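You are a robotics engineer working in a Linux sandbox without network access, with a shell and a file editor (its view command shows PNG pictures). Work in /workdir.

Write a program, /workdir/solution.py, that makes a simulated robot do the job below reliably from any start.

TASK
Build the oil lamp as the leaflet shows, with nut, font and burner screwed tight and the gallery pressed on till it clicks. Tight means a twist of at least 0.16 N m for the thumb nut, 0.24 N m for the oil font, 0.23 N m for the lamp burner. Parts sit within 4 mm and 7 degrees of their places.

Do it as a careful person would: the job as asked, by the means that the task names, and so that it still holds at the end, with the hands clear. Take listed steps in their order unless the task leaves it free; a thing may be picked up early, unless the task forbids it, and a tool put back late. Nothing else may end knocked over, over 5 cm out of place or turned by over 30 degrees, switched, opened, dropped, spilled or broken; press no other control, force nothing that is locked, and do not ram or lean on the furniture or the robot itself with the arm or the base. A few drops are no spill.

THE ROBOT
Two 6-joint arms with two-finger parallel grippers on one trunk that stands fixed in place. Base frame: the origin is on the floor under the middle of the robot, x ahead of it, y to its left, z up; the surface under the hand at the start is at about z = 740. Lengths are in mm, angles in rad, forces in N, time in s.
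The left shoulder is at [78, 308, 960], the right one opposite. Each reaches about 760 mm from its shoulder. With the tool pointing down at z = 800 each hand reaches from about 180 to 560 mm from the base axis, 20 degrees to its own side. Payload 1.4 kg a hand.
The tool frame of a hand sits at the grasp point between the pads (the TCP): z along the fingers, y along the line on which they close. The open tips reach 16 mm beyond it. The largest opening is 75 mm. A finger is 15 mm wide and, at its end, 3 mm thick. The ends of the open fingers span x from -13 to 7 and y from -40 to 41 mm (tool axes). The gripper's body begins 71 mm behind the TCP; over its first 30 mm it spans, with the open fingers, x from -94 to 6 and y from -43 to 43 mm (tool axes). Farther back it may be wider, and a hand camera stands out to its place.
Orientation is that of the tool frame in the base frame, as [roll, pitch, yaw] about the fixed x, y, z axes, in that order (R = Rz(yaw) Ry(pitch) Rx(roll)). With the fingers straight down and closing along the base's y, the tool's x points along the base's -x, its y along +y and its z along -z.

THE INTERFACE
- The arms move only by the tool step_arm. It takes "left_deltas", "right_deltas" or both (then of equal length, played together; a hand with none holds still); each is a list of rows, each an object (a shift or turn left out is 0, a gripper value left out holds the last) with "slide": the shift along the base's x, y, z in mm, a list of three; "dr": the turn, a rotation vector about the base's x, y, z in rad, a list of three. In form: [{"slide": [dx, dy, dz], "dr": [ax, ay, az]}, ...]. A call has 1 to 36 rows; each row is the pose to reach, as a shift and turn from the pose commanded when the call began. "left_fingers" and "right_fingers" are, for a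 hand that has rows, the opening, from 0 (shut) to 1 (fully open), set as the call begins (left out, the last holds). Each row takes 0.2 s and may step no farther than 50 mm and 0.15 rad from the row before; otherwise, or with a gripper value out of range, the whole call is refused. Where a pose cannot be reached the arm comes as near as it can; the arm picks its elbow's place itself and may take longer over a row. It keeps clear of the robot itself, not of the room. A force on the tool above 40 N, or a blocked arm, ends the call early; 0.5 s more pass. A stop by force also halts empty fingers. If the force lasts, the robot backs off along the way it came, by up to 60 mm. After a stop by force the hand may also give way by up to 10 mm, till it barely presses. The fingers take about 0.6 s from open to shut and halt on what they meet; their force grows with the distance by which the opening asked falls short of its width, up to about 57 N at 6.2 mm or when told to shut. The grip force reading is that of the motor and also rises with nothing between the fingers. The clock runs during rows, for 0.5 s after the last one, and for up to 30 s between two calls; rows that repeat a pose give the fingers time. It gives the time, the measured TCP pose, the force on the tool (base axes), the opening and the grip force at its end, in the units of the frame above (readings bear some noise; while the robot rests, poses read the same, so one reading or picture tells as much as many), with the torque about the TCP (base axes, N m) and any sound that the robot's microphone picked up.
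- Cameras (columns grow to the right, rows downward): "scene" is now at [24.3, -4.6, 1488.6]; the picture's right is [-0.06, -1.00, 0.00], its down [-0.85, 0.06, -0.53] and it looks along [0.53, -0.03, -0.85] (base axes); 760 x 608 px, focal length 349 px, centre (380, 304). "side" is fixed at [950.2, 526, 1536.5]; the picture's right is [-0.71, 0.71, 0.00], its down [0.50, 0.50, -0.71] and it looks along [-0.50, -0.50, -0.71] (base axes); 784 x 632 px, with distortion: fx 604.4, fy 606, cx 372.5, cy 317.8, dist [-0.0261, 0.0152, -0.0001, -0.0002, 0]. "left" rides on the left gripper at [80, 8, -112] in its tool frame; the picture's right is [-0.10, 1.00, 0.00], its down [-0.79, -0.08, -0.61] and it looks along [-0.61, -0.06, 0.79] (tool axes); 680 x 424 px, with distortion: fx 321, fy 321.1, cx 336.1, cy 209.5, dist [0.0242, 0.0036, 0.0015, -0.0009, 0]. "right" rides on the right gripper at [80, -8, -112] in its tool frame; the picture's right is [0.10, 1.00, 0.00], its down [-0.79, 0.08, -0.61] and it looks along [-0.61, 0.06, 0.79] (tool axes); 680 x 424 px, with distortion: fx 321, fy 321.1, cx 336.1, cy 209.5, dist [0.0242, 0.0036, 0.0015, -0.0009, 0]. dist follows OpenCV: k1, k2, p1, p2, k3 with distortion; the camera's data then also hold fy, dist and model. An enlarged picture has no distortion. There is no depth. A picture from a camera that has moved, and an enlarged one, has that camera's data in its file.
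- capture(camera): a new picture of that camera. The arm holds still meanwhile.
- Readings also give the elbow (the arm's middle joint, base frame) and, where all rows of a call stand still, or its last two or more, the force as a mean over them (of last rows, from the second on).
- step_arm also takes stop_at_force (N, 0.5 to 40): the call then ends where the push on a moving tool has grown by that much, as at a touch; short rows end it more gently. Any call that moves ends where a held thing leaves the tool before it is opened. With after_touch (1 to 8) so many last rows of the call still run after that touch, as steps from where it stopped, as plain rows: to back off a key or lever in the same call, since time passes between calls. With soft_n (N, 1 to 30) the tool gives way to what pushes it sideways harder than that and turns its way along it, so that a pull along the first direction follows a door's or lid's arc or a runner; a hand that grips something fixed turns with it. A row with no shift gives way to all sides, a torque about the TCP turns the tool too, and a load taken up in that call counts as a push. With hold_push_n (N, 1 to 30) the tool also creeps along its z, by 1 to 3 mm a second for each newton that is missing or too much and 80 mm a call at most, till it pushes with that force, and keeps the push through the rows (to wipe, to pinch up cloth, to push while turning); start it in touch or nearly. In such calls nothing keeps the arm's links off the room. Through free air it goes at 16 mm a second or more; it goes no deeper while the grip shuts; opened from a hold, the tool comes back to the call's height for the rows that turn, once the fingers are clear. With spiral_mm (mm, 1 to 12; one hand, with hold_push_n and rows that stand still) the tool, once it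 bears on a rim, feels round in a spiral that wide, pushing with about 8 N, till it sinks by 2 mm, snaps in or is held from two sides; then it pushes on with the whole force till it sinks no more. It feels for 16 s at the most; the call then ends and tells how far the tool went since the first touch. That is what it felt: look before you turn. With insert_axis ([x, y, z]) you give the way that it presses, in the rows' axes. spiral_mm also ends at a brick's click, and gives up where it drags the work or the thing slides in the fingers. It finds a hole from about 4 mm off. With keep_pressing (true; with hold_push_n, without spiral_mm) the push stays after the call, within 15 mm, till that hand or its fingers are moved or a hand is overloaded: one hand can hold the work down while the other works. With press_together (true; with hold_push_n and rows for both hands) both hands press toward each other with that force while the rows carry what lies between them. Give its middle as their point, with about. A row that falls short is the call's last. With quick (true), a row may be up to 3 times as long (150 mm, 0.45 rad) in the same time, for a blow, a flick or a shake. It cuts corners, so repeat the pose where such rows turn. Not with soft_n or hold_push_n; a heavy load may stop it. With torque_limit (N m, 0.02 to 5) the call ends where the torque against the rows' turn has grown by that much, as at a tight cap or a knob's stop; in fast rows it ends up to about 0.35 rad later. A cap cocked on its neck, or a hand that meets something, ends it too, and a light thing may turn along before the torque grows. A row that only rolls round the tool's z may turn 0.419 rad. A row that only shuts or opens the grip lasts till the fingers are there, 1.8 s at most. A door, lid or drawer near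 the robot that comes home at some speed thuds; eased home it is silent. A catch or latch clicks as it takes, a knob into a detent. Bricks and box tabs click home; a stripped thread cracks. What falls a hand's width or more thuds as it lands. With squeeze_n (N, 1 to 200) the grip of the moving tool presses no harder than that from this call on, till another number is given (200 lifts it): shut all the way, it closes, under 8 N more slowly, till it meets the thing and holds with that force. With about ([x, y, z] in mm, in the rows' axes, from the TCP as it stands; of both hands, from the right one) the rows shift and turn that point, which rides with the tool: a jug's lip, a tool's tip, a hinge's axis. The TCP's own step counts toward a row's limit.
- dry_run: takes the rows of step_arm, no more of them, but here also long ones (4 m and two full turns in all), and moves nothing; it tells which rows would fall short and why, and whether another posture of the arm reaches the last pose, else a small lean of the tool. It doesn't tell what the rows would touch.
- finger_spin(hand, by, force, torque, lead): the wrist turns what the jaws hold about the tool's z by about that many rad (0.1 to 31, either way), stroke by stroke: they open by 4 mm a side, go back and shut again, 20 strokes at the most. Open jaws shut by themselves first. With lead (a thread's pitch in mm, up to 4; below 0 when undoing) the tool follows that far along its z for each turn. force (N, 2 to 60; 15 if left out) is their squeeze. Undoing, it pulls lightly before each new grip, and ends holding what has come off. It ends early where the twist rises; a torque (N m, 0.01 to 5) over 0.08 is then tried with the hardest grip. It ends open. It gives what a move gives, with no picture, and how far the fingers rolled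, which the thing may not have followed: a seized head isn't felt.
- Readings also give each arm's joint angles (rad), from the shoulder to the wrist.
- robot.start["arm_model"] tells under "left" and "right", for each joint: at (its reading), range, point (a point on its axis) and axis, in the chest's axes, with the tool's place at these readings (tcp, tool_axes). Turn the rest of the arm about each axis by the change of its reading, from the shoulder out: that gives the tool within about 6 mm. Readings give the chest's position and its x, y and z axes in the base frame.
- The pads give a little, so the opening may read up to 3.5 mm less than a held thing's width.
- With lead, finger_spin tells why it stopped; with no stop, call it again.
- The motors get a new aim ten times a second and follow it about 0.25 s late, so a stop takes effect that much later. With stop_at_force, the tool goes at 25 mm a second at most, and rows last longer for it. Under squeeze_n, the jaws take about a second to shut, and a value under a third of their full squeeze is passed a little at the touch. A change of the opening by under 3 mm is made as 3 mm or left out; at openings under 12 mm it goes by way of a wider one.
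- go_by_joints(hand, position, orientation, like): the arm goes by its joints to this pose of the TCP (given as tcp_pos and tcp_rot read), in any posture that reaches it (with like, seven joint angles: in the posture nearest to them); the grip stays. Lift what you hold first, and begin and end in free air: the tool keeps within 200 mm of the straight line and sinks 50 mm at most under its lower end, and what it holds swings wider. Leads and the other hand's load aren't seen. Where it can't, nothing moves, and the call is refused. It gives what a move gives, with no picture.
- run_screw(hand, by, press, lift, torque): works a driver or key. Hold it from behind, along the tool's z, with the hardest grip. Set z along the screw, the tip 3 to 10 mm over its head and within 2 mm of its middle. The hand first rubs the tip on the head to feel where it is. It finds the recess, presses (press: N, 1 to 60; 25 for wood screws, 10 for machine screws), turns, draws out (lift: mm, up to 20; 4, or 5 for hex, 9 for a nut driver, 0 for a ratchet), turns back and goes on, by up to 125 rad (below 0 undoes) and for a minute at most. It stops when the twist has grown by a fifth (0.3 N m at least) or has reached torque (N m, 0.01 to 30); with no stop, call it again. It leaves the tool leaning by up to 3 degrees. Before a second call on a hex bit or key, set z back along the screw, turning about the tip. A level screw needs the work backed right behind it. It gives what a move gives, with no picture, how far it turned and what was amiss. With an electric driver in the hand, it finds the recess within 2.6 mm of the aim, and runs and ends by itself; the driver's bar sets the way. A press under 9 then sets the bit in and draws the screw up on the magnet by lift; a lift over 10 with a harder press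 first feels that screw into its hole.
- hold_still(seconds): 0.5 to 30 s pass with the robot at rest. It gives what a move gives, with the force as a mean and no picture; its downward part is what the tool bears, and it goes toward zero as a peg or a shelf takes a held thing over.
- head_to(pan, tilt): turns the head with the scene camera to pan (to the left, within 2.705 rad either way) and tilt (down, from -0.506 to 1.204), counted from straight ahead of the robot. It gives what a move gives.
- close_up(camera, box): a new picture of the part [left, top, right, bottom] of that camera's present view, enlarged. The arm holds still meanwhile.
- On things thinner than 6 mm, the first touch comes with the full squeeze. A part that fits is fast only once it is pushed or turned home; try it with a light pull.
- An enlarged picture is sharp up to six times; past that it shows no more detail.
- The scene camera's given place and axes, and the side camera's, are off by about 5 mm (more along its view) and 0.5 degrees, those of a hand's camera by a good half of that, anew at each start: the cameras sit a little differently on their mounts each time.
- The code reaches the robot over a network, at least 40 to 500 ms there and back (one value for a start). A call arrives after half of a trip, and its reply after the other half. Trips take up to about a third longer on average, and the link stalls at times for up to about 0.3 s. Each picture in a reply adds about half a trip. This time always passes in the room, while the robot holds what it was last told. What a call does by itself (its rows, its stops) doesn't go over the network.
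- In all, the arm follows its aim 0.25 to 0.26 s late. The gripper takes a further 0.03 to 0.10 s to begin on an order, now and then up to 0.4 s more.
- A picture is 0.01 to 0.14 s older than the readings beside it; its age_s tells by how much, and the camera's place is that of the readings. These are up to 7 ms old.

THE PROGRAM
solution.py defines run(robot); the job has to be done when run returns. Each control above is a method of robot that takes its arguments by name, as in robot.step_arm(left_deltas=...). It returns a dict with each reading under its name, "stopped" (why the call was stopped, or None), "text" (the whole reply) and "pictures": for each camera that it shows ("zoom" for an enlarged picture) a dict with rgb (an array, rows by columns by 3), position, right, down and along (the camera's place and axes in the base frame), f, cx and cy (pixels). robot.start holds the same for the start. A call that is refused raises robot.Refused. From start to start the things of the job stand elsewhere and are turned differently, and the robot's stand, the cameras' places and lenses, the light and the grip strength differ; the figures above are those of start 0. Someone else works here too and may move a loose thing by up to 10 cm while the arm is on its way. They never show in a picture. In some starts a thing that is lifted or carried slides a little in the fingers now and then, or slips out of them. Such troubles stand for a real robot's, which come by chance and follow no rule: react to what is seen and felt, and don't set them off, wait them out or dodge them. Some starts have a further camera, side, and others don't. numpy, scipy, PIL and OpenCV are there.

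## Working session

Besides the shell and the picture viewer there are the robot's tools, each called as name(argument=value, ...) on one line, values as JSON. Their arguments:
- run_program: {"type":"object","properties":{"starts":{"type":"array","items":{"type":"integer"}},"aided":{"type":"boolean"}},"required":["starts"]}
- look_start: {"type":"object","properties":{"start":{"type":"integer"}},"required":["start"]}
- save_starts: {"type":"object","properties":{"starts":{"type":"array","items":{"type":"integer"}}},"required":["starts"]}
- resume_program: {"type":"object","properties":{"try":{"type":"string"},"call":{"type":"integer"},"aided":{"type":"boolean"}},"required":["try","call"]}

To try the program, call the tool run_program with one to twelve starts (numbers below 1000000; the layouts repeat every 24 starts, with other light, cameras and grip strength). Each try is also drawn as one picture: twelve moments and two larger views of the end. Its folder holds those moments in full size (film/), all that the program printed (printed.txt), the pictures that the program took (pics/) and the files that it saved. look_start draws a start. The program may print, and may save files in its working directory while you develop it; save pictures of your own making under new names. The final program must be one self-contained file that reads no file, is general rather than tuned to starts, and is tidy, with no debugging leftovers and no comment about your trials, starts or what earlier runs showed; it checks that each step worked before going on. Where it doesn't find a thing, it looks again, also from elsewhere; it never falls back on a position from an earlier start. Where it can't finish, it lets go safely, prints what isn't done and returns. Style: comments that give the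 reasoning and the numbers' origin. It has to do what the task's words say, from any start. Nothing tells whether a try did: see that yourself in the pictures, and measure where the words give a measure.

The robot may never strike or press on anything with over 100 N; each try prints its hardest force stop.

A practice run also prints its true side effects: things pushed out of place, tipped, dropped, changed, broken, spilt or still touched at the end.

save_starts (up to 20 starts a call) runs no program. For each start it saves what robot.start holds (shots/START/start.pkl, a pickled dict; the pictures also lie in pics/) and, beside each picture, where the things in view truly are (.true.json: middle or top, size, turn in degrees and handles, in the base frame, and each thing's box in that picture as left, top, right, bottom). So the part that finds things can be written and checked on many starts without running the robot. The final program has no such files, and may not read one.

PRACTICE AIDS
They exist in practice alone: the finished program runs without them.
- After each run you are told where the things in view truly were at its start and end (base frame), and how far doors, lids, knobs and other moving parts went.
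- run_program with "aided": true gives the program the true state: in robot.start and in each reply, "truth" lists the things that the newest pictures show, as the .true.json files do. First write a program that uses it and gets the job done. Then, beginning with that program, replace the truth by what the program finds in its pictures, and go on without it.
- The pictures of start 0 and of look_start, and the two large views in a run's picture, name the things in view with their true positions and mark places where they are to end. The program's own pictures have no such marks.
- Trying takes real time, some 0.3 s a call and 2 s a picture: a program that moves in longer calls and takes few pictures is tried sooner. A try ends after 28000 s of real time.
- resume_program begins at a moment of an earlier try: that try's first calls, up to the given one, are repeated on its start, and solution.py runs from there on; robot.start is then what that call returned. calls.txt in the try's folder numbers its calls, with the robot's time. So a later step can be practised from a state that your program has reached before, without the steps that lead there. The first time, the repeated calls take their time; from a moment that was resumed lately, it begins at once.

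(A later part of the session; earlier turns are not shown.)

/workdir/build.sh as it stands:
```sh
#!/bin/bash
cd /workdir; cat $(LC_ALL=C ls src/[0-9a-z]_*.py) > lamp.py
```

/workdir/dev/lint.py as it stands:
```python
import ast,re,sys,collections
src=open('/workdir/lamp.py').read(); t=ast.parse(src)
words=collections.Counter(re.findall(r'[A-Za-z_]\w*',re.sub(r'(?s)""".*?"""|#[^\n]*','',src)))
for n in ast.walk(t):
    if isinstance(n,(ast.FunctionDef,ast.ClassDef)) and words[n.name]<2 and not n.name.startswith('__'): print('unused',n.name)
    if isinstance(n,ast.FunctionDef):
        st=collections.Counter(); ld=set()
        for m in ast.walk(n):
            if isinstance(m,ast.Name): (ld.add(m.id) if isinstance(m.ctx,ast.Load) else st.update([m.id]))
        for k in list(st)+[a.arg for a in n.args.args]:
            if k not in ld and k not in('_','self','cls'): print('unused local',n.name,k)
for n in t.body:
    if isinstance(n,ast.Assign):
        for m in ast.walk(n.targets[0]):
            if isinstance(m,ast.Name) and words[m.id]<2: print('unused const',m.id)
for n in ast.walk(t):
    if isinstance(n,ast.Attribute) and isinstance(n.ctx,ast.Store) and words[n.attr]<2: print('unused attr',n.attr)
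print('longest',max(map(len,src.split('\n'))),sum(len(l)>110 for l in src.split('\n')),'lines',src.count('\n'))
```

```bash
cd /workdir; cat dev/t17.py; sed -n 1900,2080p lamp.py
```

```text
"""far upright parts, whole step: t17.py seed dist names..."""
from fake import *
rng=np.random.default_rng(int(sys.argv[1])); D=float(sys.argv[2])
for name in sys.argv[3:] or ORDER:
    P=PARTS[name]
    st=int(rng.integers(19)); J=make(LAY[st]); W=J.world; R=J.rig
    J.planner.choose_site(); site=J.planner.lane[1]; J.planner.lane=np.array([site,site])
    W.put('base',pose(rz(rng.uniform(0,6)),[*site,TABLE]))
    for n in ORDER[:ORDER.index(name)]: W.put(n,W.pose('base')@up(PARTS[n].seat),'base')
    for n in J.planner.in_lane(J.planner.lane): W.forget(n)
    W.forget(name); J.scout.lost=lambda:[] if name in W.local else [name]
    while True:
        xy=rng.uniform([600,-300],[800,600]); T=P.lying(rz(rng.uniform(0,6.3)),xy)
        if R.table.margin(xy)>20 and abs(min(distance(h,xy) for h in SIDE)-D)<1 and all(part_gaps(PARTS[o],W.pose(o),part_balls(name,T),50)>25 for o in W.local): break
    W.put(name,T); t0=time.process_time(); SAID.clear(); ok=J.attempt(J.add,name)
    print(name,xy.round(),'ok' if ok else 'FAIL',f'cpu {time.process_time()-t0:.0f}',' '.join(R.moves),sorted(set(R.notes)),flush=True)
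# ---------------------------------------------------------------------------- choosing how

SPINS = np.arange(32) * np.pi / 16
LIFT = 30       # mm over the table at which a part is taken up or brought down
OVER = 14       # mm over the lamp's top at which a part comes in

# A hold is the tool's pose in the part's frame. A Goal lists poses for the part, with their
# values, from which the tool must be able to rise so far.
Goal = namedtuple('Goal', 'poses values rise')
Plan = namedtuple('Plan', 'merit hand grip hold rise tools')


def despun(hold):
    """The parts are round, so a hold is as good from any side. This is the one from azimuth 0."""
    return spin(-azimuth_of(hold)) @ hold


def trim_gaps(part, holds, width):
    """From the shut fingers to a part's spokes or knob."""
    if not part.trim:
        return np.full(holds.shape[:-2], 9.0)
    finger = FINGER_BALLS + [0, width / 2, 0, 0]
    return part_gaps(part, EYE, moved(holds, np.vstack([finger, finger * [1, -1, 1, 1]])), 9, part.trim)


def ways_to_grip(part, upright, anyhow):
    """The grips of a part, each with the leans to try and a cost."""
    usual = part.grips[0]
    if upright:
        # Leaning out, the hand reaches 2.4 mm farther per degree, till its camera meets the table.
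        # So a far part is taken 3 mm higher up, by the fingers' very ends, at finely stepped leans.
        far = Grip(usual.height + 3, usual.width, 12.5), np.arange(48, 76) * DEG, 10
        return [(usual, np.arange(-28, 71, 6) * DEG, 0)] + [far] * anyhow
    # A fallen part may have its grip so low that only the fingers' very ends get there.
    grips = part.grips + [Grip(usual.height, usual.width, 12.5)]
    return [(grip, np.arange(-180, 180, 6) * DEG, 2 * (grip is not usual)) for grip in grips]


class Planner:
    """Chooses hands, grips and places. It leaves out the other arm, which can make way."""

    def __init__(self, rig):
        self.rig, self.world = rig, rig.world
        self.lane = None        # from where the base stands to where it is to go
        self.failures, self.rng = 0, np.random.default_rng(0)
        self.failed_picks = []  # the tool's poses

    def whim(self, shape):
        """Chance added to the merits, so that a way that has failed isn't taken again and again."""
        return self.rng.normal(0, min(self.failures, 3), shape)

    def loose(self):
        return [name for name in self.world.borne_by(None) if PARTS[name].seat]

    def picks(self, hand, name, skip, anyhow):
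        """For each grip of a part: the best hold at each lean, their merits, and the rise. If it
        is only to be moved over the table, it may be held anyhow."""
        world, part = self.world, PARTS[name]
        T, space = world.pose(name), self.rig.space(hand, [OTHER[hand], *skip])
        upright = tilt_of(T) < 0.3
        for grip, tilts, cost in ways_to_grip(part, upright, anyhow):
            holds = grip.tool(EYE, np.arctan2(T[2, 1], T[2, 0]) + SPINS, tilts[:, None])
            tools = T @ holds
            rise = max(45, apply(T, part.skin[:, :3])[:, 2].max() - apply(T, [0, 0, grip.height])[2] + 35)
            if world.parent[name] == 'base':
                rise = max(rise, world.lamp_top(name) + OVER - apply(world.local[name], part.skin[:, :3])[:, 2].min())
            slope = np.abs(tools[..., 2, 1])
            usable = (slope < 0.65) & (tools[..., 2, 2] < -0.3) & (trim_gaps(part, holds, grip.width) > 3)
            merits = np.full(usable.shape, -np.inf)
            merits[usable] = space.merit(tools[usable], hand_balls(world, hand, grip.opening), (0, 12, rise / 2, rise))
            # At a lean of 26 degrees the wrist is midway in its range, on the table and the lamp.
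            merits -= cost + 20 * slope + upright * 0.1 * np.abs(tilts[:, None] / DEG - 26)
            merits += self.whim(merits.shape)
            for failed in self.failed_picks:        # anything within 20 mm and 26 degrees of it comes last
                alike = (tools[..., :3, :3] * failed[:3, :3]).sum((-2, -1)) > 1 + 2 * np.cos(26 * DEG)
                merits -= 60 * (alike & (norm(tools[..., :3, 3] - failed[:3, 3]) < 20))
            best = np.arange(len(tilts)), merits.argmax(1)
            good = np.isfinite(merits[best])
            if good.any():
                yield grip, holds[best][good], merits[best][good], rise

    def put(self, hand, name, holds, merits, opening, goal, skip=()):
        """The best pair of a hold and a goal's pose: its merit, the hold's number, and the pose.
        Room is worth 6 at the most, so pairs of low value need not be tried."""
        space, balls = self.rig.space(hand, [OTHER[hand], name, *skip]), hand_balls(self.world, hand, opening)
        tools = goal.poses @ despun(holds)[:, None]
        values = merits[:, None] + goal.values + self.whim(len(goal.values))
        pairs = np.argwhere(tools[..., 2, 2] < -0.2)
        pairs = pairs[in_range(space.readings(tools[tuple(pairs.T)]))]
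        pairs = pairs[np.argsort(-values[tuple(pairs.T)])]
        best = -np.inf, None, None
        for first in range(0, len(pairs), 200):
            chunk = tuple(pairs[first:first + 200].T)
            if values[chunk][0] + 6 < best[0]:
                break
            total = values[chunk] + space.merit(tools[chunk], balls, np.linspace(0, goal.rise, 4))
            k = total.argmax()
            if total[k] > best[0]:
                best = total[k], chunk[0][k], goal.poses[chunk[1][k]]
        return best

    def plan(self, name, goal_for, skip=()):
        """The best way to take a part so that it can be put at its goal, or None."""
        plans = []
        for hand in SIDE:
            goal = goal_for(hand, name)
            for grip, holds, merits, rise in self.picks(hand, name, skip, goal_for == self.on_table):
                merit, k, T = self.put(hand, name, holds, merits, grip.opening, goal, skip)
                if T is not None:
                    tools = [up(np.linspace(0, rise, 4)) @ self.world.pose(name) @ holds[k],
                             up(np.linspace(0, goal.rise, 4)) @ T @ despun(holds[k])]
                    plans.append(Plan(merit, hand, grip, holds[k], rise, np.vstack(tools)))
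        return max(plans, key=lambda plan: plan.merit, default=None)

    def place_for(self, hand, goal_for):
        """Where to put a part as it truly lies in the fingers."""
        name = self.rig.held(hand)
        T = self.put(hand, name, inv(self.world.local[name])[None], np.zeros(1),
                     min(75, self.world.width[hand] + 16), goal_for(hand, name))[2]
        if T is None:
            raise Trouble(f'the {name} cannot be put down as it is held')
        return T

    def blocker(self, name, goal_for):
        """The loose part that is most in the way of moving another, if any is."""
        others = [other for other in self.loose() if other != name]
        plan = self.plan(name, goal_for, others)
        if plan is None:
            return None
        balls = hand_balls(self.world, plan.hand, plan.grip.opening)

        def gap(other):
            space = self.rig.space(plan.hand, {OTHER[plan.hand], *PARTS} - {other})
            return space.clearance(space.readings(plan.tools), balls, 50, True).min()

        return min(others, key=gap, default=None)

    def on_lamp(self, hand, name):
        """Low on the rod there may be no room for the hand; from there the part can slide down."""
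        part = PARTS[name]
        drops, spins = grid(np.arange(0, 81 if part.seat < 110 else 1, 8), SPINS).T
        return Goal(self.world.pose('base') @ up(part.rest + drops) @ spin(spins), -0.05 * drops,
                    self.world.lamp_top(name) + OVER - part.rest)

    def on_site(self, hand, name):
        return Goal(pose(rz(SPINS), [*self.lane[1], TABLE]), 0 * SPINS, LIFT)

    def on_table(self, hand, name):
        """A free spot. Best the part is set down upright; else so that it falls upright, or
        onto its side with its foot away from the arm, from where the next grip gets it up. One
        that can't lie on its side may have to be let go a little over the table, where the hand
        has room to turn it farther."""
        part = PARTS[name]
        spots, values = self.free_spots(hand, name)
        tilts = np.arange(-174, 181, 6) * DEG
        rests = np.array([[part.resting_tilt(abs(wrap(tilt + d)), 5) for d in (0, -0.1, 0.1)] for tilt in tilts])
        left = np.minimum(rests, np.pi - rests).max(1) if part.reversible else rests.max(1)
        choices = grid(range(len(spots)), range(len(tilts)), range(0, 32, 2), [0, 20, 40]).astype(int)
        righting = (left == 0) & (np.abs(np.sin(tilts)) > 0.7)
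        k, j, side, height = choices[(choices[:, 3] == 0) | righting[choices[:, 1]]].T
        away = -np.sin(tilts[j]) * np.cos(SPINS[side] - heading(hand, spots[k]))
        fall = 8 * np.abs(np.abs(tilts) - rests[:, 0])[j] + 50 * (height > 0) + 0.2 * height
        return Goal(up(height) @ part.lying(rz(SPINS[side]) @ ry(tilts[j]), spots[k]),
                    values[k] - 30 * left[j] - fall + 3 * away, LIFT)

    def right_below(self, hand, name):
        """The table under a held part, if it is free: the way out when no better spot will do."""
        world, part = self.world, PARTS[name]
        T = world.pose(name) @ spin(azimuth_of(inv(world.local[name])))
        T = part.lying(T[:3, :3], apply(T, part.mass_centre)[:2])
        free = all(part_gaps(PARTS[other], world.pose(other), part_balls(name, T), 9) > 0
                   for other in world.borne_by(None))
        return Goal(T[None], np.array([0 if free else -np.inf]), 0)

    def off_lane(self, xy, lane):
        """The distance from the way that the base's plate sweeps; its corners are 92 mm out."""
        start, end = lane
        share = ((xy - start) @ (end - start) / max(norm(end - start), 1) ** 2).clip(0, 1)
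        return norm(xy - start - np.multiply.outer(share, end - start)) - PARTS['base'].radius

    def free_spots(self, hand, name):
```

```bash
cd /workdir/dev; cat t16.py; cat fake.py | head -120; grep -n "def distance" -A4 ../lamp.py; grep -n "def free_spots" -A50 ../lamp.py
```

```text
"""farthest upright pick per part"""
from fake import *
for name in sys.argv[1:] or ['base']+ORDER:
    P=PARTS[name]; J=make(LAY[0]); W=J.world; R=J.rig
    for n in list(W.local): W.forget(n)
    last=None
    for d in range(640,800,2):
        W.put(name,pose(rz(0.3),[60+d*np.cos(.2),300-d*np.sin(.2),TABLE]))
        p=list(J.planner.picks('left',name,(),True))
        if not p: break
        g,holds,merits,rise=p[-1]; H=despun(holds[merits.argmax()]); last=d,round(np.arctan2(H[0,2],-H[2,2])/DEG),round(merits.max(),1),rise,inverse('left',W.pose(name)@holds[merits.argmax()]).round(2)
    print(name,last)
"""planning dry runs: perfect sight, perfect arms"""
from h import *
import lamp,types
LAY=pickle.load(open('/workdir/dev/layouts.pkl','rb'))
def shuffled(st,seed):
    T,tT,half=LAY[st]; T=dict(T); rng=np.random.default_rng(seed); pool=np.array([LAY[k][0][n][:2,3] for k in LAY for n in LAY[k][0] if n not in('leaflet','base')])
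    tb=Table.__new__(Table); tb.T,tb.half=tT,half; done=['base','leaflet']
    for n in sorted([n for n in T if n not in done],key=lambda n:-PARTS[n].radius):
        while True:
            xy=pool[rng.integers(len(pool))]+rng.normal(0,12,2)
            if tb.margin(xy)>PARTS[n].radius+10 and min(distance(h,xy) for h in SIDE)<692 and all(part_gaps(PARTS[o],T[o],np.array([[[*xy,750,0.]]]),200)[0]>PARTS[n].radius+GAP for o in done): break
        T[n]=pose(rz(rng.uniform(0,6.3)),[*xy,TABLE]); done.append(n)
    return T,tT,half
GAP=25
class Fake(Rig):
    def __init__(s,lay,verbose):
        T,tT,half=lay; s.world=W=World(MOUNT); s.table=Table.__new__(Table); s.table.T,s.table.half=tT,half
        s.bias={h:np.zeros(6) for h in SIDE}; s.calibrated=set(); s.clicked=False; s.t=0; s.pics=0; s.verbose=verbose; s.turned={}; s.gripw=0; s.notes=[]; s.reply={h+'_grasp_force':30 for h in SIDE}
        s.lens={h:View(h,EYE,np.array([321.,321]),np.array([336.,209]),np.zeros((424,680,3),np.uint8)) for h in SIDE}
        for h in SIDE: W.move_arm(h,PARKED.copy()); W.width[h]=75
        for n in T: W.put(n,T[n])
        W.observe=lambda view,names=None,least=1:{n:0.9 for n in W.local}
    def picture(s,*a): s.pics+=1
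    def follow(s,hand,path,push=0.,point=None,opening=None,squeeze_n=None):
        W=s.world
        if opening is not None: W.width[hand]=s.gripw if opening==0 else min(75,opening)
        path=np.array(path); s.t+=0.2*len(path)+1
        if not in_range(path,0.0).all(): s.notes.append('RANGE '+s.step)
        if np.max(push)>15: s.clicked=True
        if np.abs(np.diff(np.vstack([W.q[hand],path]),axis=0)).max()>0.45: s.notes.append('JUMP '+s.step)
        near=[n for n in W.local if W.parent[n]!=hand and (n==s.step or n==s.target)]+(['wick','burner'] if s.step=='gallery' else [])
        g=s.space(hand,near).clearance(path,hand_balls(W,hand,W.width[hand]),5,True).min()
        if g<-1: s.notes.append(f'HIT {s.step} {g:.1f} {sys._getframe(1).f_code.co_name}/{sys._getframe(2).f_code.co_name}/{sys._getframe(3).f_code.co_name}')
        if sys._getframe(1).f_code.co_name=='turn':
            left=(PARTS[s.step].rest-PARTS[s.step].seat)/1.25*2*np.pi; s.turned[s.step]=s.turned.get(s.step,0)+0.1*len(path)
            s.reply[hand+'_ft_torque']=[0,0,0.08+0.25*max(0,s.turned[s.step]-left)]
        W.move_arm(hand,path[-1])
def make(lay,verbose=False):
    J=Job.__new__(Job); J.rig=R=Fake(lay,verbose); J.world=W=R.world; J.scout=Scout(R); J.planner=Planner(R); R.step=R.target='prep'; R.strokes=0; J.felt=[]; J.done=[]; R.moves=[]
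    J.scout.begin=lambda:None; R.lastrest={}
    def survey():
        for h in SIDE: R.park(h)
        for n in J.scout.doubted-{'base'}: W.forget(n)
        J.scout.doubted.clear()
        for n in J.scout.lost():
            T=R.lastrest[n]; P=PARTS[n]; t=tilt_of(T); r=P.resting_tilt(t,5); ax=unit(np.cross([0,0,1.],T[:3,2]))
            W.put(n,P.lying(rot(ax*(r-t))@T[:3,:3],apply(T,P.mass_centre)[:2])); R.moves.append(f'{n}:{t/DEG:.0f}>{r/DEG:.0f}')
    J.scout.survey=survey; fg=W.forget
    def forget(n):
        if n in W.local: R.lastrest[n]=W.pose(n)
        fg(n)
    W.forget=forget
    g0=J.grasp
    def grasp(h,n,grip,tool): R.gripw=grip.width-1; g0(h,n,grip,tool)
    J.grasp=grasp; p0=J.pick
    def pick(n,plan):
        R.target=n; H=despun(plan.hold); tilt=np.arctan2(H[0,2],-H[2,2])/DEG
        R.moves.append(f'{n[:5]}/{plan.hand[0]}{tilt:.0f}'+(f'({plan.merit:.0f})' if plan.merit<6 else '')); p0(n,plan)
    J.pick=pick; a0=J.add
    def add(n): R.step=n; a0(n)
    J.add=add; s0=J.planner.strokes
    def strokes(n):
        r=s0(n); R.moves.append(f'[{r[0][0]}{r[1]/DEG:.0f} {len(r[2])/10}]'); return r
    J.planner.strokes=strokes
    return J
import traceback
def quiet(*a):
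    if 'Trouble' in a[0]:
        tb=traceback.extract_tb(sys.exc_info()[2]); m=a[0]+' @'+'/'.join(f'{f.name}:{f.lineno}' for f in tb[1:])
        if m not in SAID: print('   ',m); SAID.append(m)
lamp.print=quiet; SAID=[]
if __name__=='__main__':
    for a in sys.argv[1:]:
        st,*seed=map(int,a.split(':')); J=make(shuffled(st,seed[0]) if seed else LAY[st]); t0=time.process_time(); SAID.clear(); J.build(); left=[n for n in ORDER if n not in J.done]; R=J.rig
        print(a,'LEFT' if left else 'ok',left[:1],f'cpu {time.process_time()-t0:.0f} robot {R.t:.0f}s pics {R.pics} strokes {R.strokes} site',J.planner.lane[1],' '.join(R.moves),sorted(set(R.notes)),flush=True)
222:def distance(hand, point):
223-    return norm(point[..., :2] - shoulder(hand)[:2])
224-
225-
226-def lean(azimuth, tilt):
--
313:    def distances(self):
314-        """The distance to it over (r, z) in half millimetres; z begins 80 mm below its foot."""
315-        outside = np.ones((680, 300), np.uint8)
316-        cv2.fillPoly(outside, [np.round((self.p + [0, 80]) * 32).astype(np.int32)], 0, shift=4)
317-        return cv2.distanceTransform(outside, cv2.DIST_L2, cv2.DIST_MASK_PRECISE) / 2
2080:    def free_spots(self, hand, name):
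2081-        """A few spots with room for a part and the fingers, well within reach, with their values."""
2082-        world, part = self.world, PARTS[name]
2083-        xy = self.rig.table.points(20, 40 + part.reach)
2084-        room = np.min([part_gaps(PARTS[other], world.pose(other), joined(joined(xy, TABLE + 10), 0)[:, None], 130)
2085-                       for other in world.local if other != name], 0)
2086-        if self.lane is not None:
2087-            room = np.minimum(room, self.off_lane(xy, self.lane) - 15)
2088-        room -= part.radius if abs(world.pose(name)[2, 2]) > 0.95 else 1.3 * part.reach
2089-        values = (0.15 * room.clip(None, 50) - 0.006 * norm(xy - world.middle(name)[:2])
2090-                  - 0.04 * (np.abs(distance(hand, xy) - 410) - 60).clip(0) - 50 * (room < 10))
2091-        chosen = []
2092-        for k in np.argsort(-values):
2093-            if len(chosen) < 5 and all(norm(xy[k] - xy[j]) > 60 for j in chosen):
2094-                chosen.append(k)
2095-        return xy[chosen], values[chosen] - values.max()
2096-
2097-    def in_lane(self, lane):
2098-        return [name for name in self.world.borne_by(None) if name not in ('base', 'leaflet')
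2099-                and self.off_lane(self.world.middle(name)[:2], lane) < PARTS[name].radius + 8]
2100-
2101-    def choose_site(self):
2102-        """Each arm must reach the finished lamp's top and have room to watch it. They do so best 410
2103-        to 450 mm from their shoulders, and hardly beyond 490. Each thing to be moved costs 1."""
2104-        world = self.world
2105-        start = world.pose('base')[:2, 3]
2106-
2107-        def cost(xy):
2108-            near, far = sorted(distance(hand, xy) for hand in SIDE)
2109-            awkward = 0.04 * (max(far - 450, 0) + max(410 - near, 0)) + 0.2 * max(far - 490, 0)
2110-            if norm(xy - start) < 1:
2111-                return awkward
2112-            if self.rig.table.margin(xy) < 100 or 'block' in self.in_lane((xy, xy)):
2113-                return np.inf
2114-            return awkward + 1.5 + len(self.in_lane((start, xy))) + 0.002 * norm(xy - start)
2115-
2116-        site = min([start, *grid(np.arange(340.0, 481, 10), np.arange(-120.0, 121, 10))], key=cost)
2117-        self.lane = np.array([start, site])
2118-
2119-    def strokes(self, name):
2120-        """The hand and the lean that can turn a part farthest at a go, and the azimuths of that arc."""
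2121-        world, grip = self.world, PARTS[name].grips[0]
2122-        options = []
2123-        for hand in SIDE:
2124-            space, balls = self.rig.space(hand, [OTHER[hand], name]), hand_balls(world, hand, grip.opening)
2125-            azimuths = heading(hand, world.middle(name)) + np.arange(2, -2, -0.1)
2126-            for tilt in np.arange(0, 50, 5) * DEG:
2127-                tools = grip.tool(world.pose(name), azimuths, tilt)
2128-                free = space.room(np.array([tools, up(25) @ tools]), balls) > 0
2129-                ends = np.flatnonzero(np.diff(np.r_[0, free, 0])).reshape(-1, 2)
2130-                options += [(0.1 * (last - first) - 2 * tilt + self.whim(()) / 5, hand, tilt, azimuths[first:last])
```

```bash
cd /workdir; sed -n '/^class Job/,$p' lamp.py
```

```text
class Job:
    def __init__(self, robot):
        self.rig = Rig(robot)
        self.world = self.rig.world
        self.scout, self.planner = Scout(self.rig), Planner(self.rig)
        self.done = []
        self.felt = []      # the torques that were read while the latest part was turned

    # ------------------------------------------------------------------------ taking and leaving

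    def take(self, name, goal_for, depth=0):
        """Grips a part so that it can be put at its goal, and gives the hand. Where that can't be
        done at once, it first moves what is in the way, or sets the part down more handily."""
        world, planner = self.world, self.planner
        for _ in range(5):
            if name not in world.local:
                raise Trouble(f'the {name} is not to be found')
            plan = planner.plan(name, goal_for)
            if plan is None and PARTS[name].reversible and tilt_of(world.pose(name)) > 1:
                world.turn_over(name)
                plan = planner.plan(name, goal_for)
            if plan is not None:
                planner.failed_picks.append(world.pose(name) @ plan.hold)
                self.pick(name, plan)
                planner.failed_picks.pop()
                return plan.hand
            blocker = planner.blocker(name, goal_for) if depth < 3 else None
            if blocker is None and goal_for != planner.on_lamp:
                break
            self.move_aside(blocker or name, depth + 1)
        raise Trouble(f'no hand can get at the {name}')

    def fetch(self, name, goal_for, depth=0):
        """Takes a part and lifts it clear, from the table or off the lamp."""
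        hand = self.take(name, goal_for, depth)
        self.lift(hand)
        self.scout.check_hold(hand)
        return hand

    def lift(self, hand):
        """Raises a held part clear of what it may lie on: the table, the plate or the lamp."""
        world, name = self.world, self.rig.held(hand)
        lowest = apply(world.on_lamp(name), PARTS[name].skin[:, :3])[:, 2].min()
        out = norm(apply(world.on_lamp(name), PARTS[name].middle)[:2])
        rise = world.lamp_top() + OVER - lowest
        if out > PARTS['base'].radius:
            rise = LIFT - lowest
        elif out > 30:
            rise = min(rise, LIFT)
        if rise > 0:
            tools = up(np.linspace(rise, 0, 6)) @ world.pose(hand)
            self.rig.glide(hand, tools[in_range(self.rig.space(hand).readings(tools)).argmax()], pace=8)

    def move_aside(self, name, depth=0):
        self.set_down(self.fetch(name, self.planner.on_table, depth), self.planner.on_table)

    def pick(self, name, plan):
        rig, world, hand, grip = self.rig, self.world, plan.hand, plan.grip

        def aim(height):
            return up(height) @ world.pose(name) @ plan.hold

        rig.park(OTHER[hand])
        rig.travel(hand, rig.reading_for(hand, aim(plan.rise)), grip.opening)
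        world.jostle(name, 4)
        self.scout.check(hand, name)
        rig.settle(hand, aim(plan.rise), grip.point, 3, tries=2)
        rig.glide(hand, aim(12))
        world.jostle(name, 1)
        self.scout.check(hand, name, close=True)
        self.grasp(hand, name, grip, aim(0))
        # Shutting centres the part between the pads.
        tool, T = world.pose(hand), world.pose(name)
        aside = (apply(T @ plan.hold, grip.point) - tool[:3, 3]) @ tool[:3, 1]
        world.put(name, shift(-aside * tool[:3, 1]) @ T, hand, tilt=0.04, turn=0.03)

    def grasp(self, hand, name, grip, tool):
        self.rig.settle(hand, tool, grip.point, 0.9)
        self.rig.fingers(hand, 0, PARTS[name].squeeze)
        if self.rig.reply[hand + '_grasp_force'] < 0.7 * min(PARTS[name].squeeze, 30):      # still shutting
            self.rig.call('hold_still', seconds=1)
        # The pads give, so the opening reads up to 3.5 mm less than the width.
        if not -5 < self.world.width[hand] - grip.width < 3:
            raise Trouble(f'the fingers did not close on the {name}')

    def release(self, hand):
        """Takes the arm's push off before the fingers open, so that it doesn't spring."""
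        self.rig.follow(hand, [self.world.q[hand]] * 2)
        self.rig.fingers(hand, self.world.width[hand] + 17)

    def holding_at(self, hand, T):
        """The tool's pose that brings the held part to T."""
        return T @ despun(inv(self.world.local[self.rig.held(hand)]))

    def set_down(self, hand, goal_for, blind=False):
        rig, world, name = self.rig, self.world, self.rig.held(hand)
        part, T = PARTS[name], self.planner.place_for(hand, goal_for)
        if name == 'base':
            rig.hop(hand, self.holding_at(hand, T), LIFT)
        else:
            rig.travel(hand, rig.reading_for(hand, self.holding_at(hand, up(LIFT) @ T)))
            if not blind:
                self.scout.check(hand)
                self.scout.check_hold(hand)
            rig.settle(hand, self.holding_at(hand, up(6) @ T), world.local[name][:3, 3], 2, tries=3)
            rig.glide(hand, self.holding_at(hand, up(-1.5) @ T), pace=2)
        upright = tilt_of(T) < 0.01
        now = level(world.pose(name)) if upright else world.pose(name)
        world.put(name, part.lying(now[:3, :3], apply(now, part.mass_centre)[:2]))
        self.release(hand)
        world.jostle(name, 2.5)
        rig.back_off(hand)
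        if upright and not blind and name != 'base':        # the base may turn as it lands
            self.scout.check(hand, name)
        else:
            self.scout.doubted.add(name)
            self.scout.survey()

    # ------------------------------------------------------------------------ putting on

    def watch(self, hand, height, tool):
        """Has the idle hand look at a height of the lamp, clear of the other's way to a pose."""
        self.rig.travel(OTHER[hand], self.planner.watch_postures(OTHER[hand], self.world.on_axis(height), tool), 75)
        self.world.jostle('base', 1.5)
        self.scout.check(OTHER[hand])

    def look_twice(self, hand, name, height):
        """Views a height of the lamp with both hands' cameras. The part must show in one, and so
        must the lamp."""
        radius = 45 + 0.8 * PARTS[name].radius
        results = [self.rig.look(camera, self.world.on_axis(height), radius) for camera in (OTHER[hand], hand)]
        shown = {key for shares in results for key, share in shares.items() if share > SEEN}
        if name not in shown or not (shown - {name}) & {'base', *self.world.borne_by('base')}:
            raise Trouble(f'the {name} and the lamp are not where they should be')

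    def bring_near(self, hand, tool):
        """Carries a part low over the table up to the lamp, so that it can't fall far on the way."""
        rig, world, name = self.rig, self.world, self.rig.held(hand)
        way = (world.middle(name) - world.on_axis(0)) * [1, 1, 0]
        beside = PARTS['base'].radius + PARTS[name].radius + 30
        if norm(way) > beside + 60:
            foot = (tool @ world.local[name])[2, 3] - TABLE
            space = rig.space(hand)
            postures = space.readings(shift(beside * unit(way)) @ up(np.array([40, 70, 110]) - foot) @ tool)
            free = in_range(postures) & (space.clearance(postures, rig.balls(hand), 20) >= 20)
            if free.any():
                rig.travel(hand, postures[free.argmax()])

    def put_on(self, hand, name):
        rig, world, part = self.rig, self.world, PARTS[name]
        goal = inv(world.pose('base')) @ self.planner.place_for(hand, self.planner.on_lamp)
        top, lowest = world.lamp_top(), goal[2, 3]

        def at(height):
            return self.holding_at(hand, world.pose('base') @ up(height) @ spin(yaw_of(goal)))

        def line_up(height, within):
            self.look_twice(hand, name, height + 5)
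            rig.settle(hand, at(height), world.local[name][:3, 3], within)

        self.bring_near(hand, at(top))
        self.scout.check('scene')
        rig.travel(hand, rig.reading_for(hand, at(top + OVER)))
        self.watch(hand, part.mouth, at(lowest))
        self.scout.check_hold(hand)
        if top > part.mouth + 5:        # it has to pass over what stands in the middle
            line_up(top + 4, 1.5)
        else:
            self.look_twice(hand, name, top + 10)
        rig.glide(hand, at(part.mouth + 5), pace=8)
        # The arm is soft, so 6 mm down is only a light touch if the part has missed.
        for _ in range(6):
            line_up(part.mouth + 2, 0.6)
            rig.glide(hand, at(part.mouth - 6), pace=2)
            world.loosen(name, tilt=0.02, side=0.5, axial=1.5)
            world.jostle('base', 0.5)
            self.look_twice(hand, name, part.mouth)
            place = world.on_lamp(name)[:3, 3]
            if place[2] < part.mouth - 2 and norm(place[:2]) < 2.5 + 0.03 * part.radius:
                break
            rig.glide(hand, up(part.mouth + 5 - place[2]) @ world.pose(hand), pace=4)
            world.loosen(name, tilt=0.02, side=0.5, axial=1)
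        else:
            raise Trouble(f'the {name} does not go on')
        self.lower(hand, name, at, lowest)
        world.put(name, world.pose('base') @ up(part.rest) @ spin(yaw_of(world.on_lamp(name))), 'base',
                  tilt=0.02, turn=0.05, side=0.5, axial=2.5)
        if part.twist:      # a first stroke catches the thread, so that it stands fast
            self.felt = []
            self.turn(hand, name, 1.55)
        self.release(hand)
        rig.back_off(hand)
        self.inspect(hand, name)

    def lower(self, hand, name, at, lowest):
        """Leads a part down in short legs. Where it catches, as on the end of the rod's thread,
        it is wiggled under a light push, more widely each time."""
        rig, world = self.rig, self.world
        angles = np.linspace(0, np.pi, 19)[1:]
        petals = np.sin(3 * angles)[:, None] * rz(angles)[..., 0]
        height, width = world.on_lamp(name)[2, 3], 2
        while height > lowest + 4 and width < 6:
            goal = max(height - 20, lowest - 3)
            rig.glide(hand, at(goal), pace=5)
            height = world.on_lamp(name)[2, 3]
            if height > goal + 7:
                rig.follow(hand, [rig.reading_for(hand, tool) for tool in shift(width * petals) @ at(height - 3)])
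                width += 1
        rig.glide(hand, at(lowest - 3), pace=2)

    def inspect(self, hand, name):
        """Sees from the side where a part that has been let go is on the lamp."""
        rig, world, part = self.rig, self.world, PARTS[name]
        world.jostle('base', 1)
        view = rig.picture(OTHER[hand], world.middle(name), 70 + 0.5 * part.radius)
        shares = [world.observe(view), self.scout.close_look(hand, name)]
        if max(share.get(name, 0) for share in shares) < SEEN:
            height = (part.seat + world.lamp_top()) / 2
            self.watch(hand, height, world.pose(hand))
            if not self.scout.find_on_lamp(name, rig.picture(OTHER[hand], world.on_axis(height), 120)):
                raise Trouble(f'the {name} is not on the lamp')
        # Glass shows its height poorly, and nothing can lie below its seat.
        world.local[name] = up(max(0, part.seat - 2 - world.local[name][2, 3])) @ world.local[name]

    def sits(self, name, height):
        """The task allows 4 mm and 7 degrees; sight is good to about 1 mm and 1.5 degrees."""
        if self.world.parent.get(name) != 'base':
            return False
        # The chimney's height shows poorly, but if it isn't home it stands 14 mm up on the rim.
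        T, slack = self.world.on_lamp(name), 8 if PARTS[name].glass else 3
        return T[2, 3] < height + slack and norm(T[:2, 3]) < 3 and tilt_of(T) < 5.5 * DEG

    # ------------------------------------------------------------------------ screwing and pressing

    def twist(self):
        """The latest torque less the friction of joints and thread. That shows in the first 30
        readings, or 9 rad, as the shortest thread runs free for 19."""
        return self.felt[-1] - np.median(self.felt[:30]) if self.felt else 0

    def turn(self, hand, name, most=4.0):
        """Turns the gripped part clockwise as far as the hand has room, and tells if it got tight.
        Two readings must be 40 % over the twist that is asked; if the fingers slip, the mean of
        five must reach it. A push of 4 N catches the thread and keeps the base from turning."""
        rig, world, part = self.rig, self.world, PARTS[name]
        lamp, space = world.pose('base'), rig.space(hand, [name])
        start = inv(lamp) @ world.pose(hand)
        angles = np.arange(0.1, most, 0.1)
        tools = lamp @ up(-PITCH * angles / (2 * np.pi)) @ spin(-angles) @ start
        free = space.room(np.array([tools, up(25) @ tools]), hand_balls(world, hand, world.width[hand] + 8)) > 0
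        free[:2] = True     # it starts from where it is, however narrow that looks
        path = np.array([world.reading_for(hand, tool) for tool in tools])
        smooth = np.abs(np.diff(path, axis=0, prepend=[world.q[hand]])).max(1) < 0.3
        path = list(path[np.cumprod(free & smooth & in_range(path, 0)) > 0])
        twists, tight = [], False
        while path and len(twists) < SLIPPING and not tight:
            rows = 1 if self.twist() > SEATED else 3
            rig.follow(hand, path[:rows], 4, part.grips[0].point)
            path = path[rows:]
            self.felt.append(rig.reply[hand + '_ft_torque'][2])
            twists = [*twists, self.twist()] if self.twist() > SEATED else []
            tight = (len(twists) > 1 and min(twists[-2:]) > 1.4 * part.twist
                     or len(twists) == SLIPPING and np.mean(twists[-5:]) > part.twist)
        angle = (azimuth_of(start) - azimuth_of(inv(lamp) @ world.pose(hand)) + 0.5) % (2 * np.pi) - 0.5
        sunk = np.clip(world.local[name][2, 3] - part.seat, 0, PITCH * max(angle, 0) / (2 * np.pi))
        world.put(name, world.pose(name) @ up(-sunk) @ spin(-angle), 'base', tilt=0.005, turn=0.12, side=0.3, axial=0.7)
        return tight

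    def screw(self, name):
        """Runs a part down stroke by stroke till it is tight."""
        rig, world, part = self.rig, self.world, PARTS[name]
        grip = part.grips[0]
        hand, tilt, azimuths = self.planner.strokes(name)
        clear = 17 if part.trim else 3      # the open fingers have to pass over the burner's knob

        def aim(azimuth, height=0):
            return up(height) @ grip.tool(world.pose(name), azimuth, tilt)

        def start():
            return azimuths[np.argmax(trim_gaps(part, inv(world.pose(name)) @ aim(azimuths), grip.width) > 5)]

        rig.park(OTHER[hand])
        rig.travel(hand, rig.reading_for(hand, aim(start(), 25)), grip.opening)
        for _ in range(30):
            world.jostle('base', 1.5)
            self.scout.check(hand, name)
            azimuth = start()
            rig.glide(hand, aim(azimuth, clear))
            self.grasp(hand, name, grip, aim(azimuth))
            tight = self.turn(hand, name)
            self.release(hand)
            if tight or len(self.felt) > 300:       # that is 80 rad, and the longest thread takes 35
                break
            now = azimuths.mean() + wrap(azimuth_of(world.pose(hand)) - azimuths.mean())
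            rig.glide(hand, aim(now, clear))
            arc = np.linspace(now, start(), int(abs(start() - now) / 0.13) + 2)[1:]
            rig.follow(hand, [rig.reading_for(hand, tool) for tool in aim(arc, clear)])
        if not tight:
            raise Trouble(f'the {name} does not get tight')
        rig.back_off(hand)
        self.watch(hand, part.seat, world.pose(hand))
        world.loosen(name, axial=2)
        self.inspect(hand, name)
        if not self.sits(name, part.seat):
            raise Trouble(f'the {name} jams short of its seat')

    def press(self, name):
        """Presses the gallery home with both fingertips on its floor, either side of the wick.
        A grip on its wall would slide before it clicks."""
        rig, world = self.rig, self.world
        azimuths, tilts = grid(SPINS, np.array([25, 30, 35, 40]) * DEG).T
        R = lean(azimuths, tilts)
        # The tips are set so far ahead that the leaning fingers are midway between the walls.
        holds = pose(R, [0, 0, 8] + rz(azimuths)[..., 0] * (tilts[:, None] - 0.6) * 17 - R @ TIPS)
        merits = {hand: rig.space(hand, [OTHER[hand], name, 'wick', 'burner'])
                  .merit(world.pose(name) @ holds, hand_balls(world, hand, 23), (0, 34)) - 15 * tilts
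                  + self.planner.whim(len(holds)) / 3 for hand in SIDE}
        hand = max(SIDE, key=lambda hand: merits[hand].max())

        def at(height):
            return world.pose(name) @ up(height) @ holds[merits[hand].argmax()]

        rig.park(OTHER[hand])
        rig.travel(hand, rig.reading_for(hand, at(34)), 23)
        self.watch(hand, PARTS[name].mouth, at(0))
        self.look_twice(hand, name, PARTS[name].mouth)
        rig.settle(hand, at(20), TIPS, 0.8)
        rig.glide(hand, at(-3), pace=4)
        touching, force = world.q[hand], 0
        while force < 32 and not rig.clicked:       # the shoulder's motor gives no more
            rig.follow(hand, [touching] * 4, push=force + np.arange(1, 5))
            force += 4
        rig.follow(hand, [touching] * 8, push=np.linspace(force, 0, 8))
        rig.glide(hand, at(32), pace=8)
        self.inspect(hand, name)
        if not rig.clicked:
            raise Trouble(f'the {name} does not click')

    # ------------------------------------------------------------------------ step by step

    def prepare(self):
        """Learns the arms' errors, and looks once more for what is missing."""
        for hand in SIDE:
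            if hand not in self.rig.calibrated:
                self.scout.calibrate(hand)
                self.rig.calibrated.add(hand)
        if self.scout.lost():
            self.scout.survey()
        if 'base' not in self.world.local:
            raise Trouble('the base is not to be found')

    def site_base(self):
        """Clears a lane for the base, and brings it to where both arms can work on the lamp."""
        planner = self.planner
        planner.choose_site()
        if norm(planner.lane[1] - planner.lane[0]) > 1:
            for name in planner.in_lane(planner.lane):
                if PARTS[name].seat:
                    self.move_aside(name)
            self.set_down(self.take('base', planner.on_site), planner.on_site)
        planner.lane = np.array([self.world.pose('base')[:2, 3]] * 2)

    def add(self, name):
        part = PARTS[name]
        if not self.sits(name, part.rest):
            self.rig.clicked = False
            self.scout.check('scene')
            self.put_on(self.fetch(name, self.planner.on_lamp), name)
            if not self.sits(name, part.rest):
                raise Trouble(f'the {name} does not sit right')
            if name == 'nut' and self.sits(name, part.seat):        # the other way up, it slides over the thread
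                self.world.turn_over(name)
                raise Trouble('the nut is upside down')
        if part.twist:
            self.screw(name)
        if name == 'gallery' and not self.rig.clicked:
            self.press(name)

    def free_hands(self):
        """Sets down what the hands hold, and draws them clear."""
        rig = self.rig
        for hand in SIDE:
            if rig.held(hand) == 'base':
                self.set_down(hand, self.planner.on_site, blind=True)
            elif rig.held(hand):
                self.lift(hand)
                try:
                    self.set_down(hand, self.planner.on_table, blind=True)
                except Trouble:
                    if not rig.held(hand):
                        raise
                    self.set_down(hand, self.planner.right_below, blind=True)
            elif not rig.parked(hand):
                self.release(hand)
                rig.back_off(hand)

    def attempt(self, step, *arguments):
        """Does a step. After any trouble it frees the hands, looks over the table and tries again.
        It is a trouble too if a step asks for a thing that is lost, or finds no fit to choose from."""
        self.planner.failed_picks = []
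        for self.planner.failures in range(8):
            try:
                if self.planner.failures and self.rig.table:
                    self.free_hands()
                    self.scout.survey()
                step(*arguments)
                return True
            except (Trouble, LookupError, ValueError, cv2.error) as trouble:
                print(f'Trouble: {trouble}.')
        return False

    def build(self):
        if self.attempt(self.prepare) and self.attempt(self.site_base):
            for name in ORDER:
                if not self.attempt(self.add, name):
                    break
                self.done.append(name)
                print(f'The {name} is on.')

    def finish(self):
        """Draws the hands clear, and sees with the head that the uppermost parts are still there."""
        rig, world = self.rig, self.world
        self.free_hands()
        for hand in SIDE:
            rig.park(hand)
        if self.done:
            world.jostle('base', 2)
            shares = rig.look('scene', world.on_axis(world.lamp_top() / 2), 170)
            self.done[-3:] = [name for name in self.done[-3:] if shares.get(name, 1) > 0.2]


def run(robot):
    job = Job(robot)
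    if job.attempt(job.scout.begin):
        job.build()
        job.attempt(job.finish)
    left = [name for name in ORDER if name not in job.done]
    print('Not done: ' + ', '.join(left) + '.' if left else 'The lamp is built.')
```

```bash
cd /workdir; ./build.sh; python dev/lint.py; cp lamp.py solution.py; cp lamp.py dev/lamp_033.py; free -m; nproc
```

```text
unused local edges eye
unused local on_lamp hand
unused local on_site hand
unused local on_site name
unused local right_below hand
longest 120 34 lines 2592
               total        used        free      shared  buff/cache   available
Mem:            3984         379        3433          13         434        3605
Swap:              0           0           0
2
```

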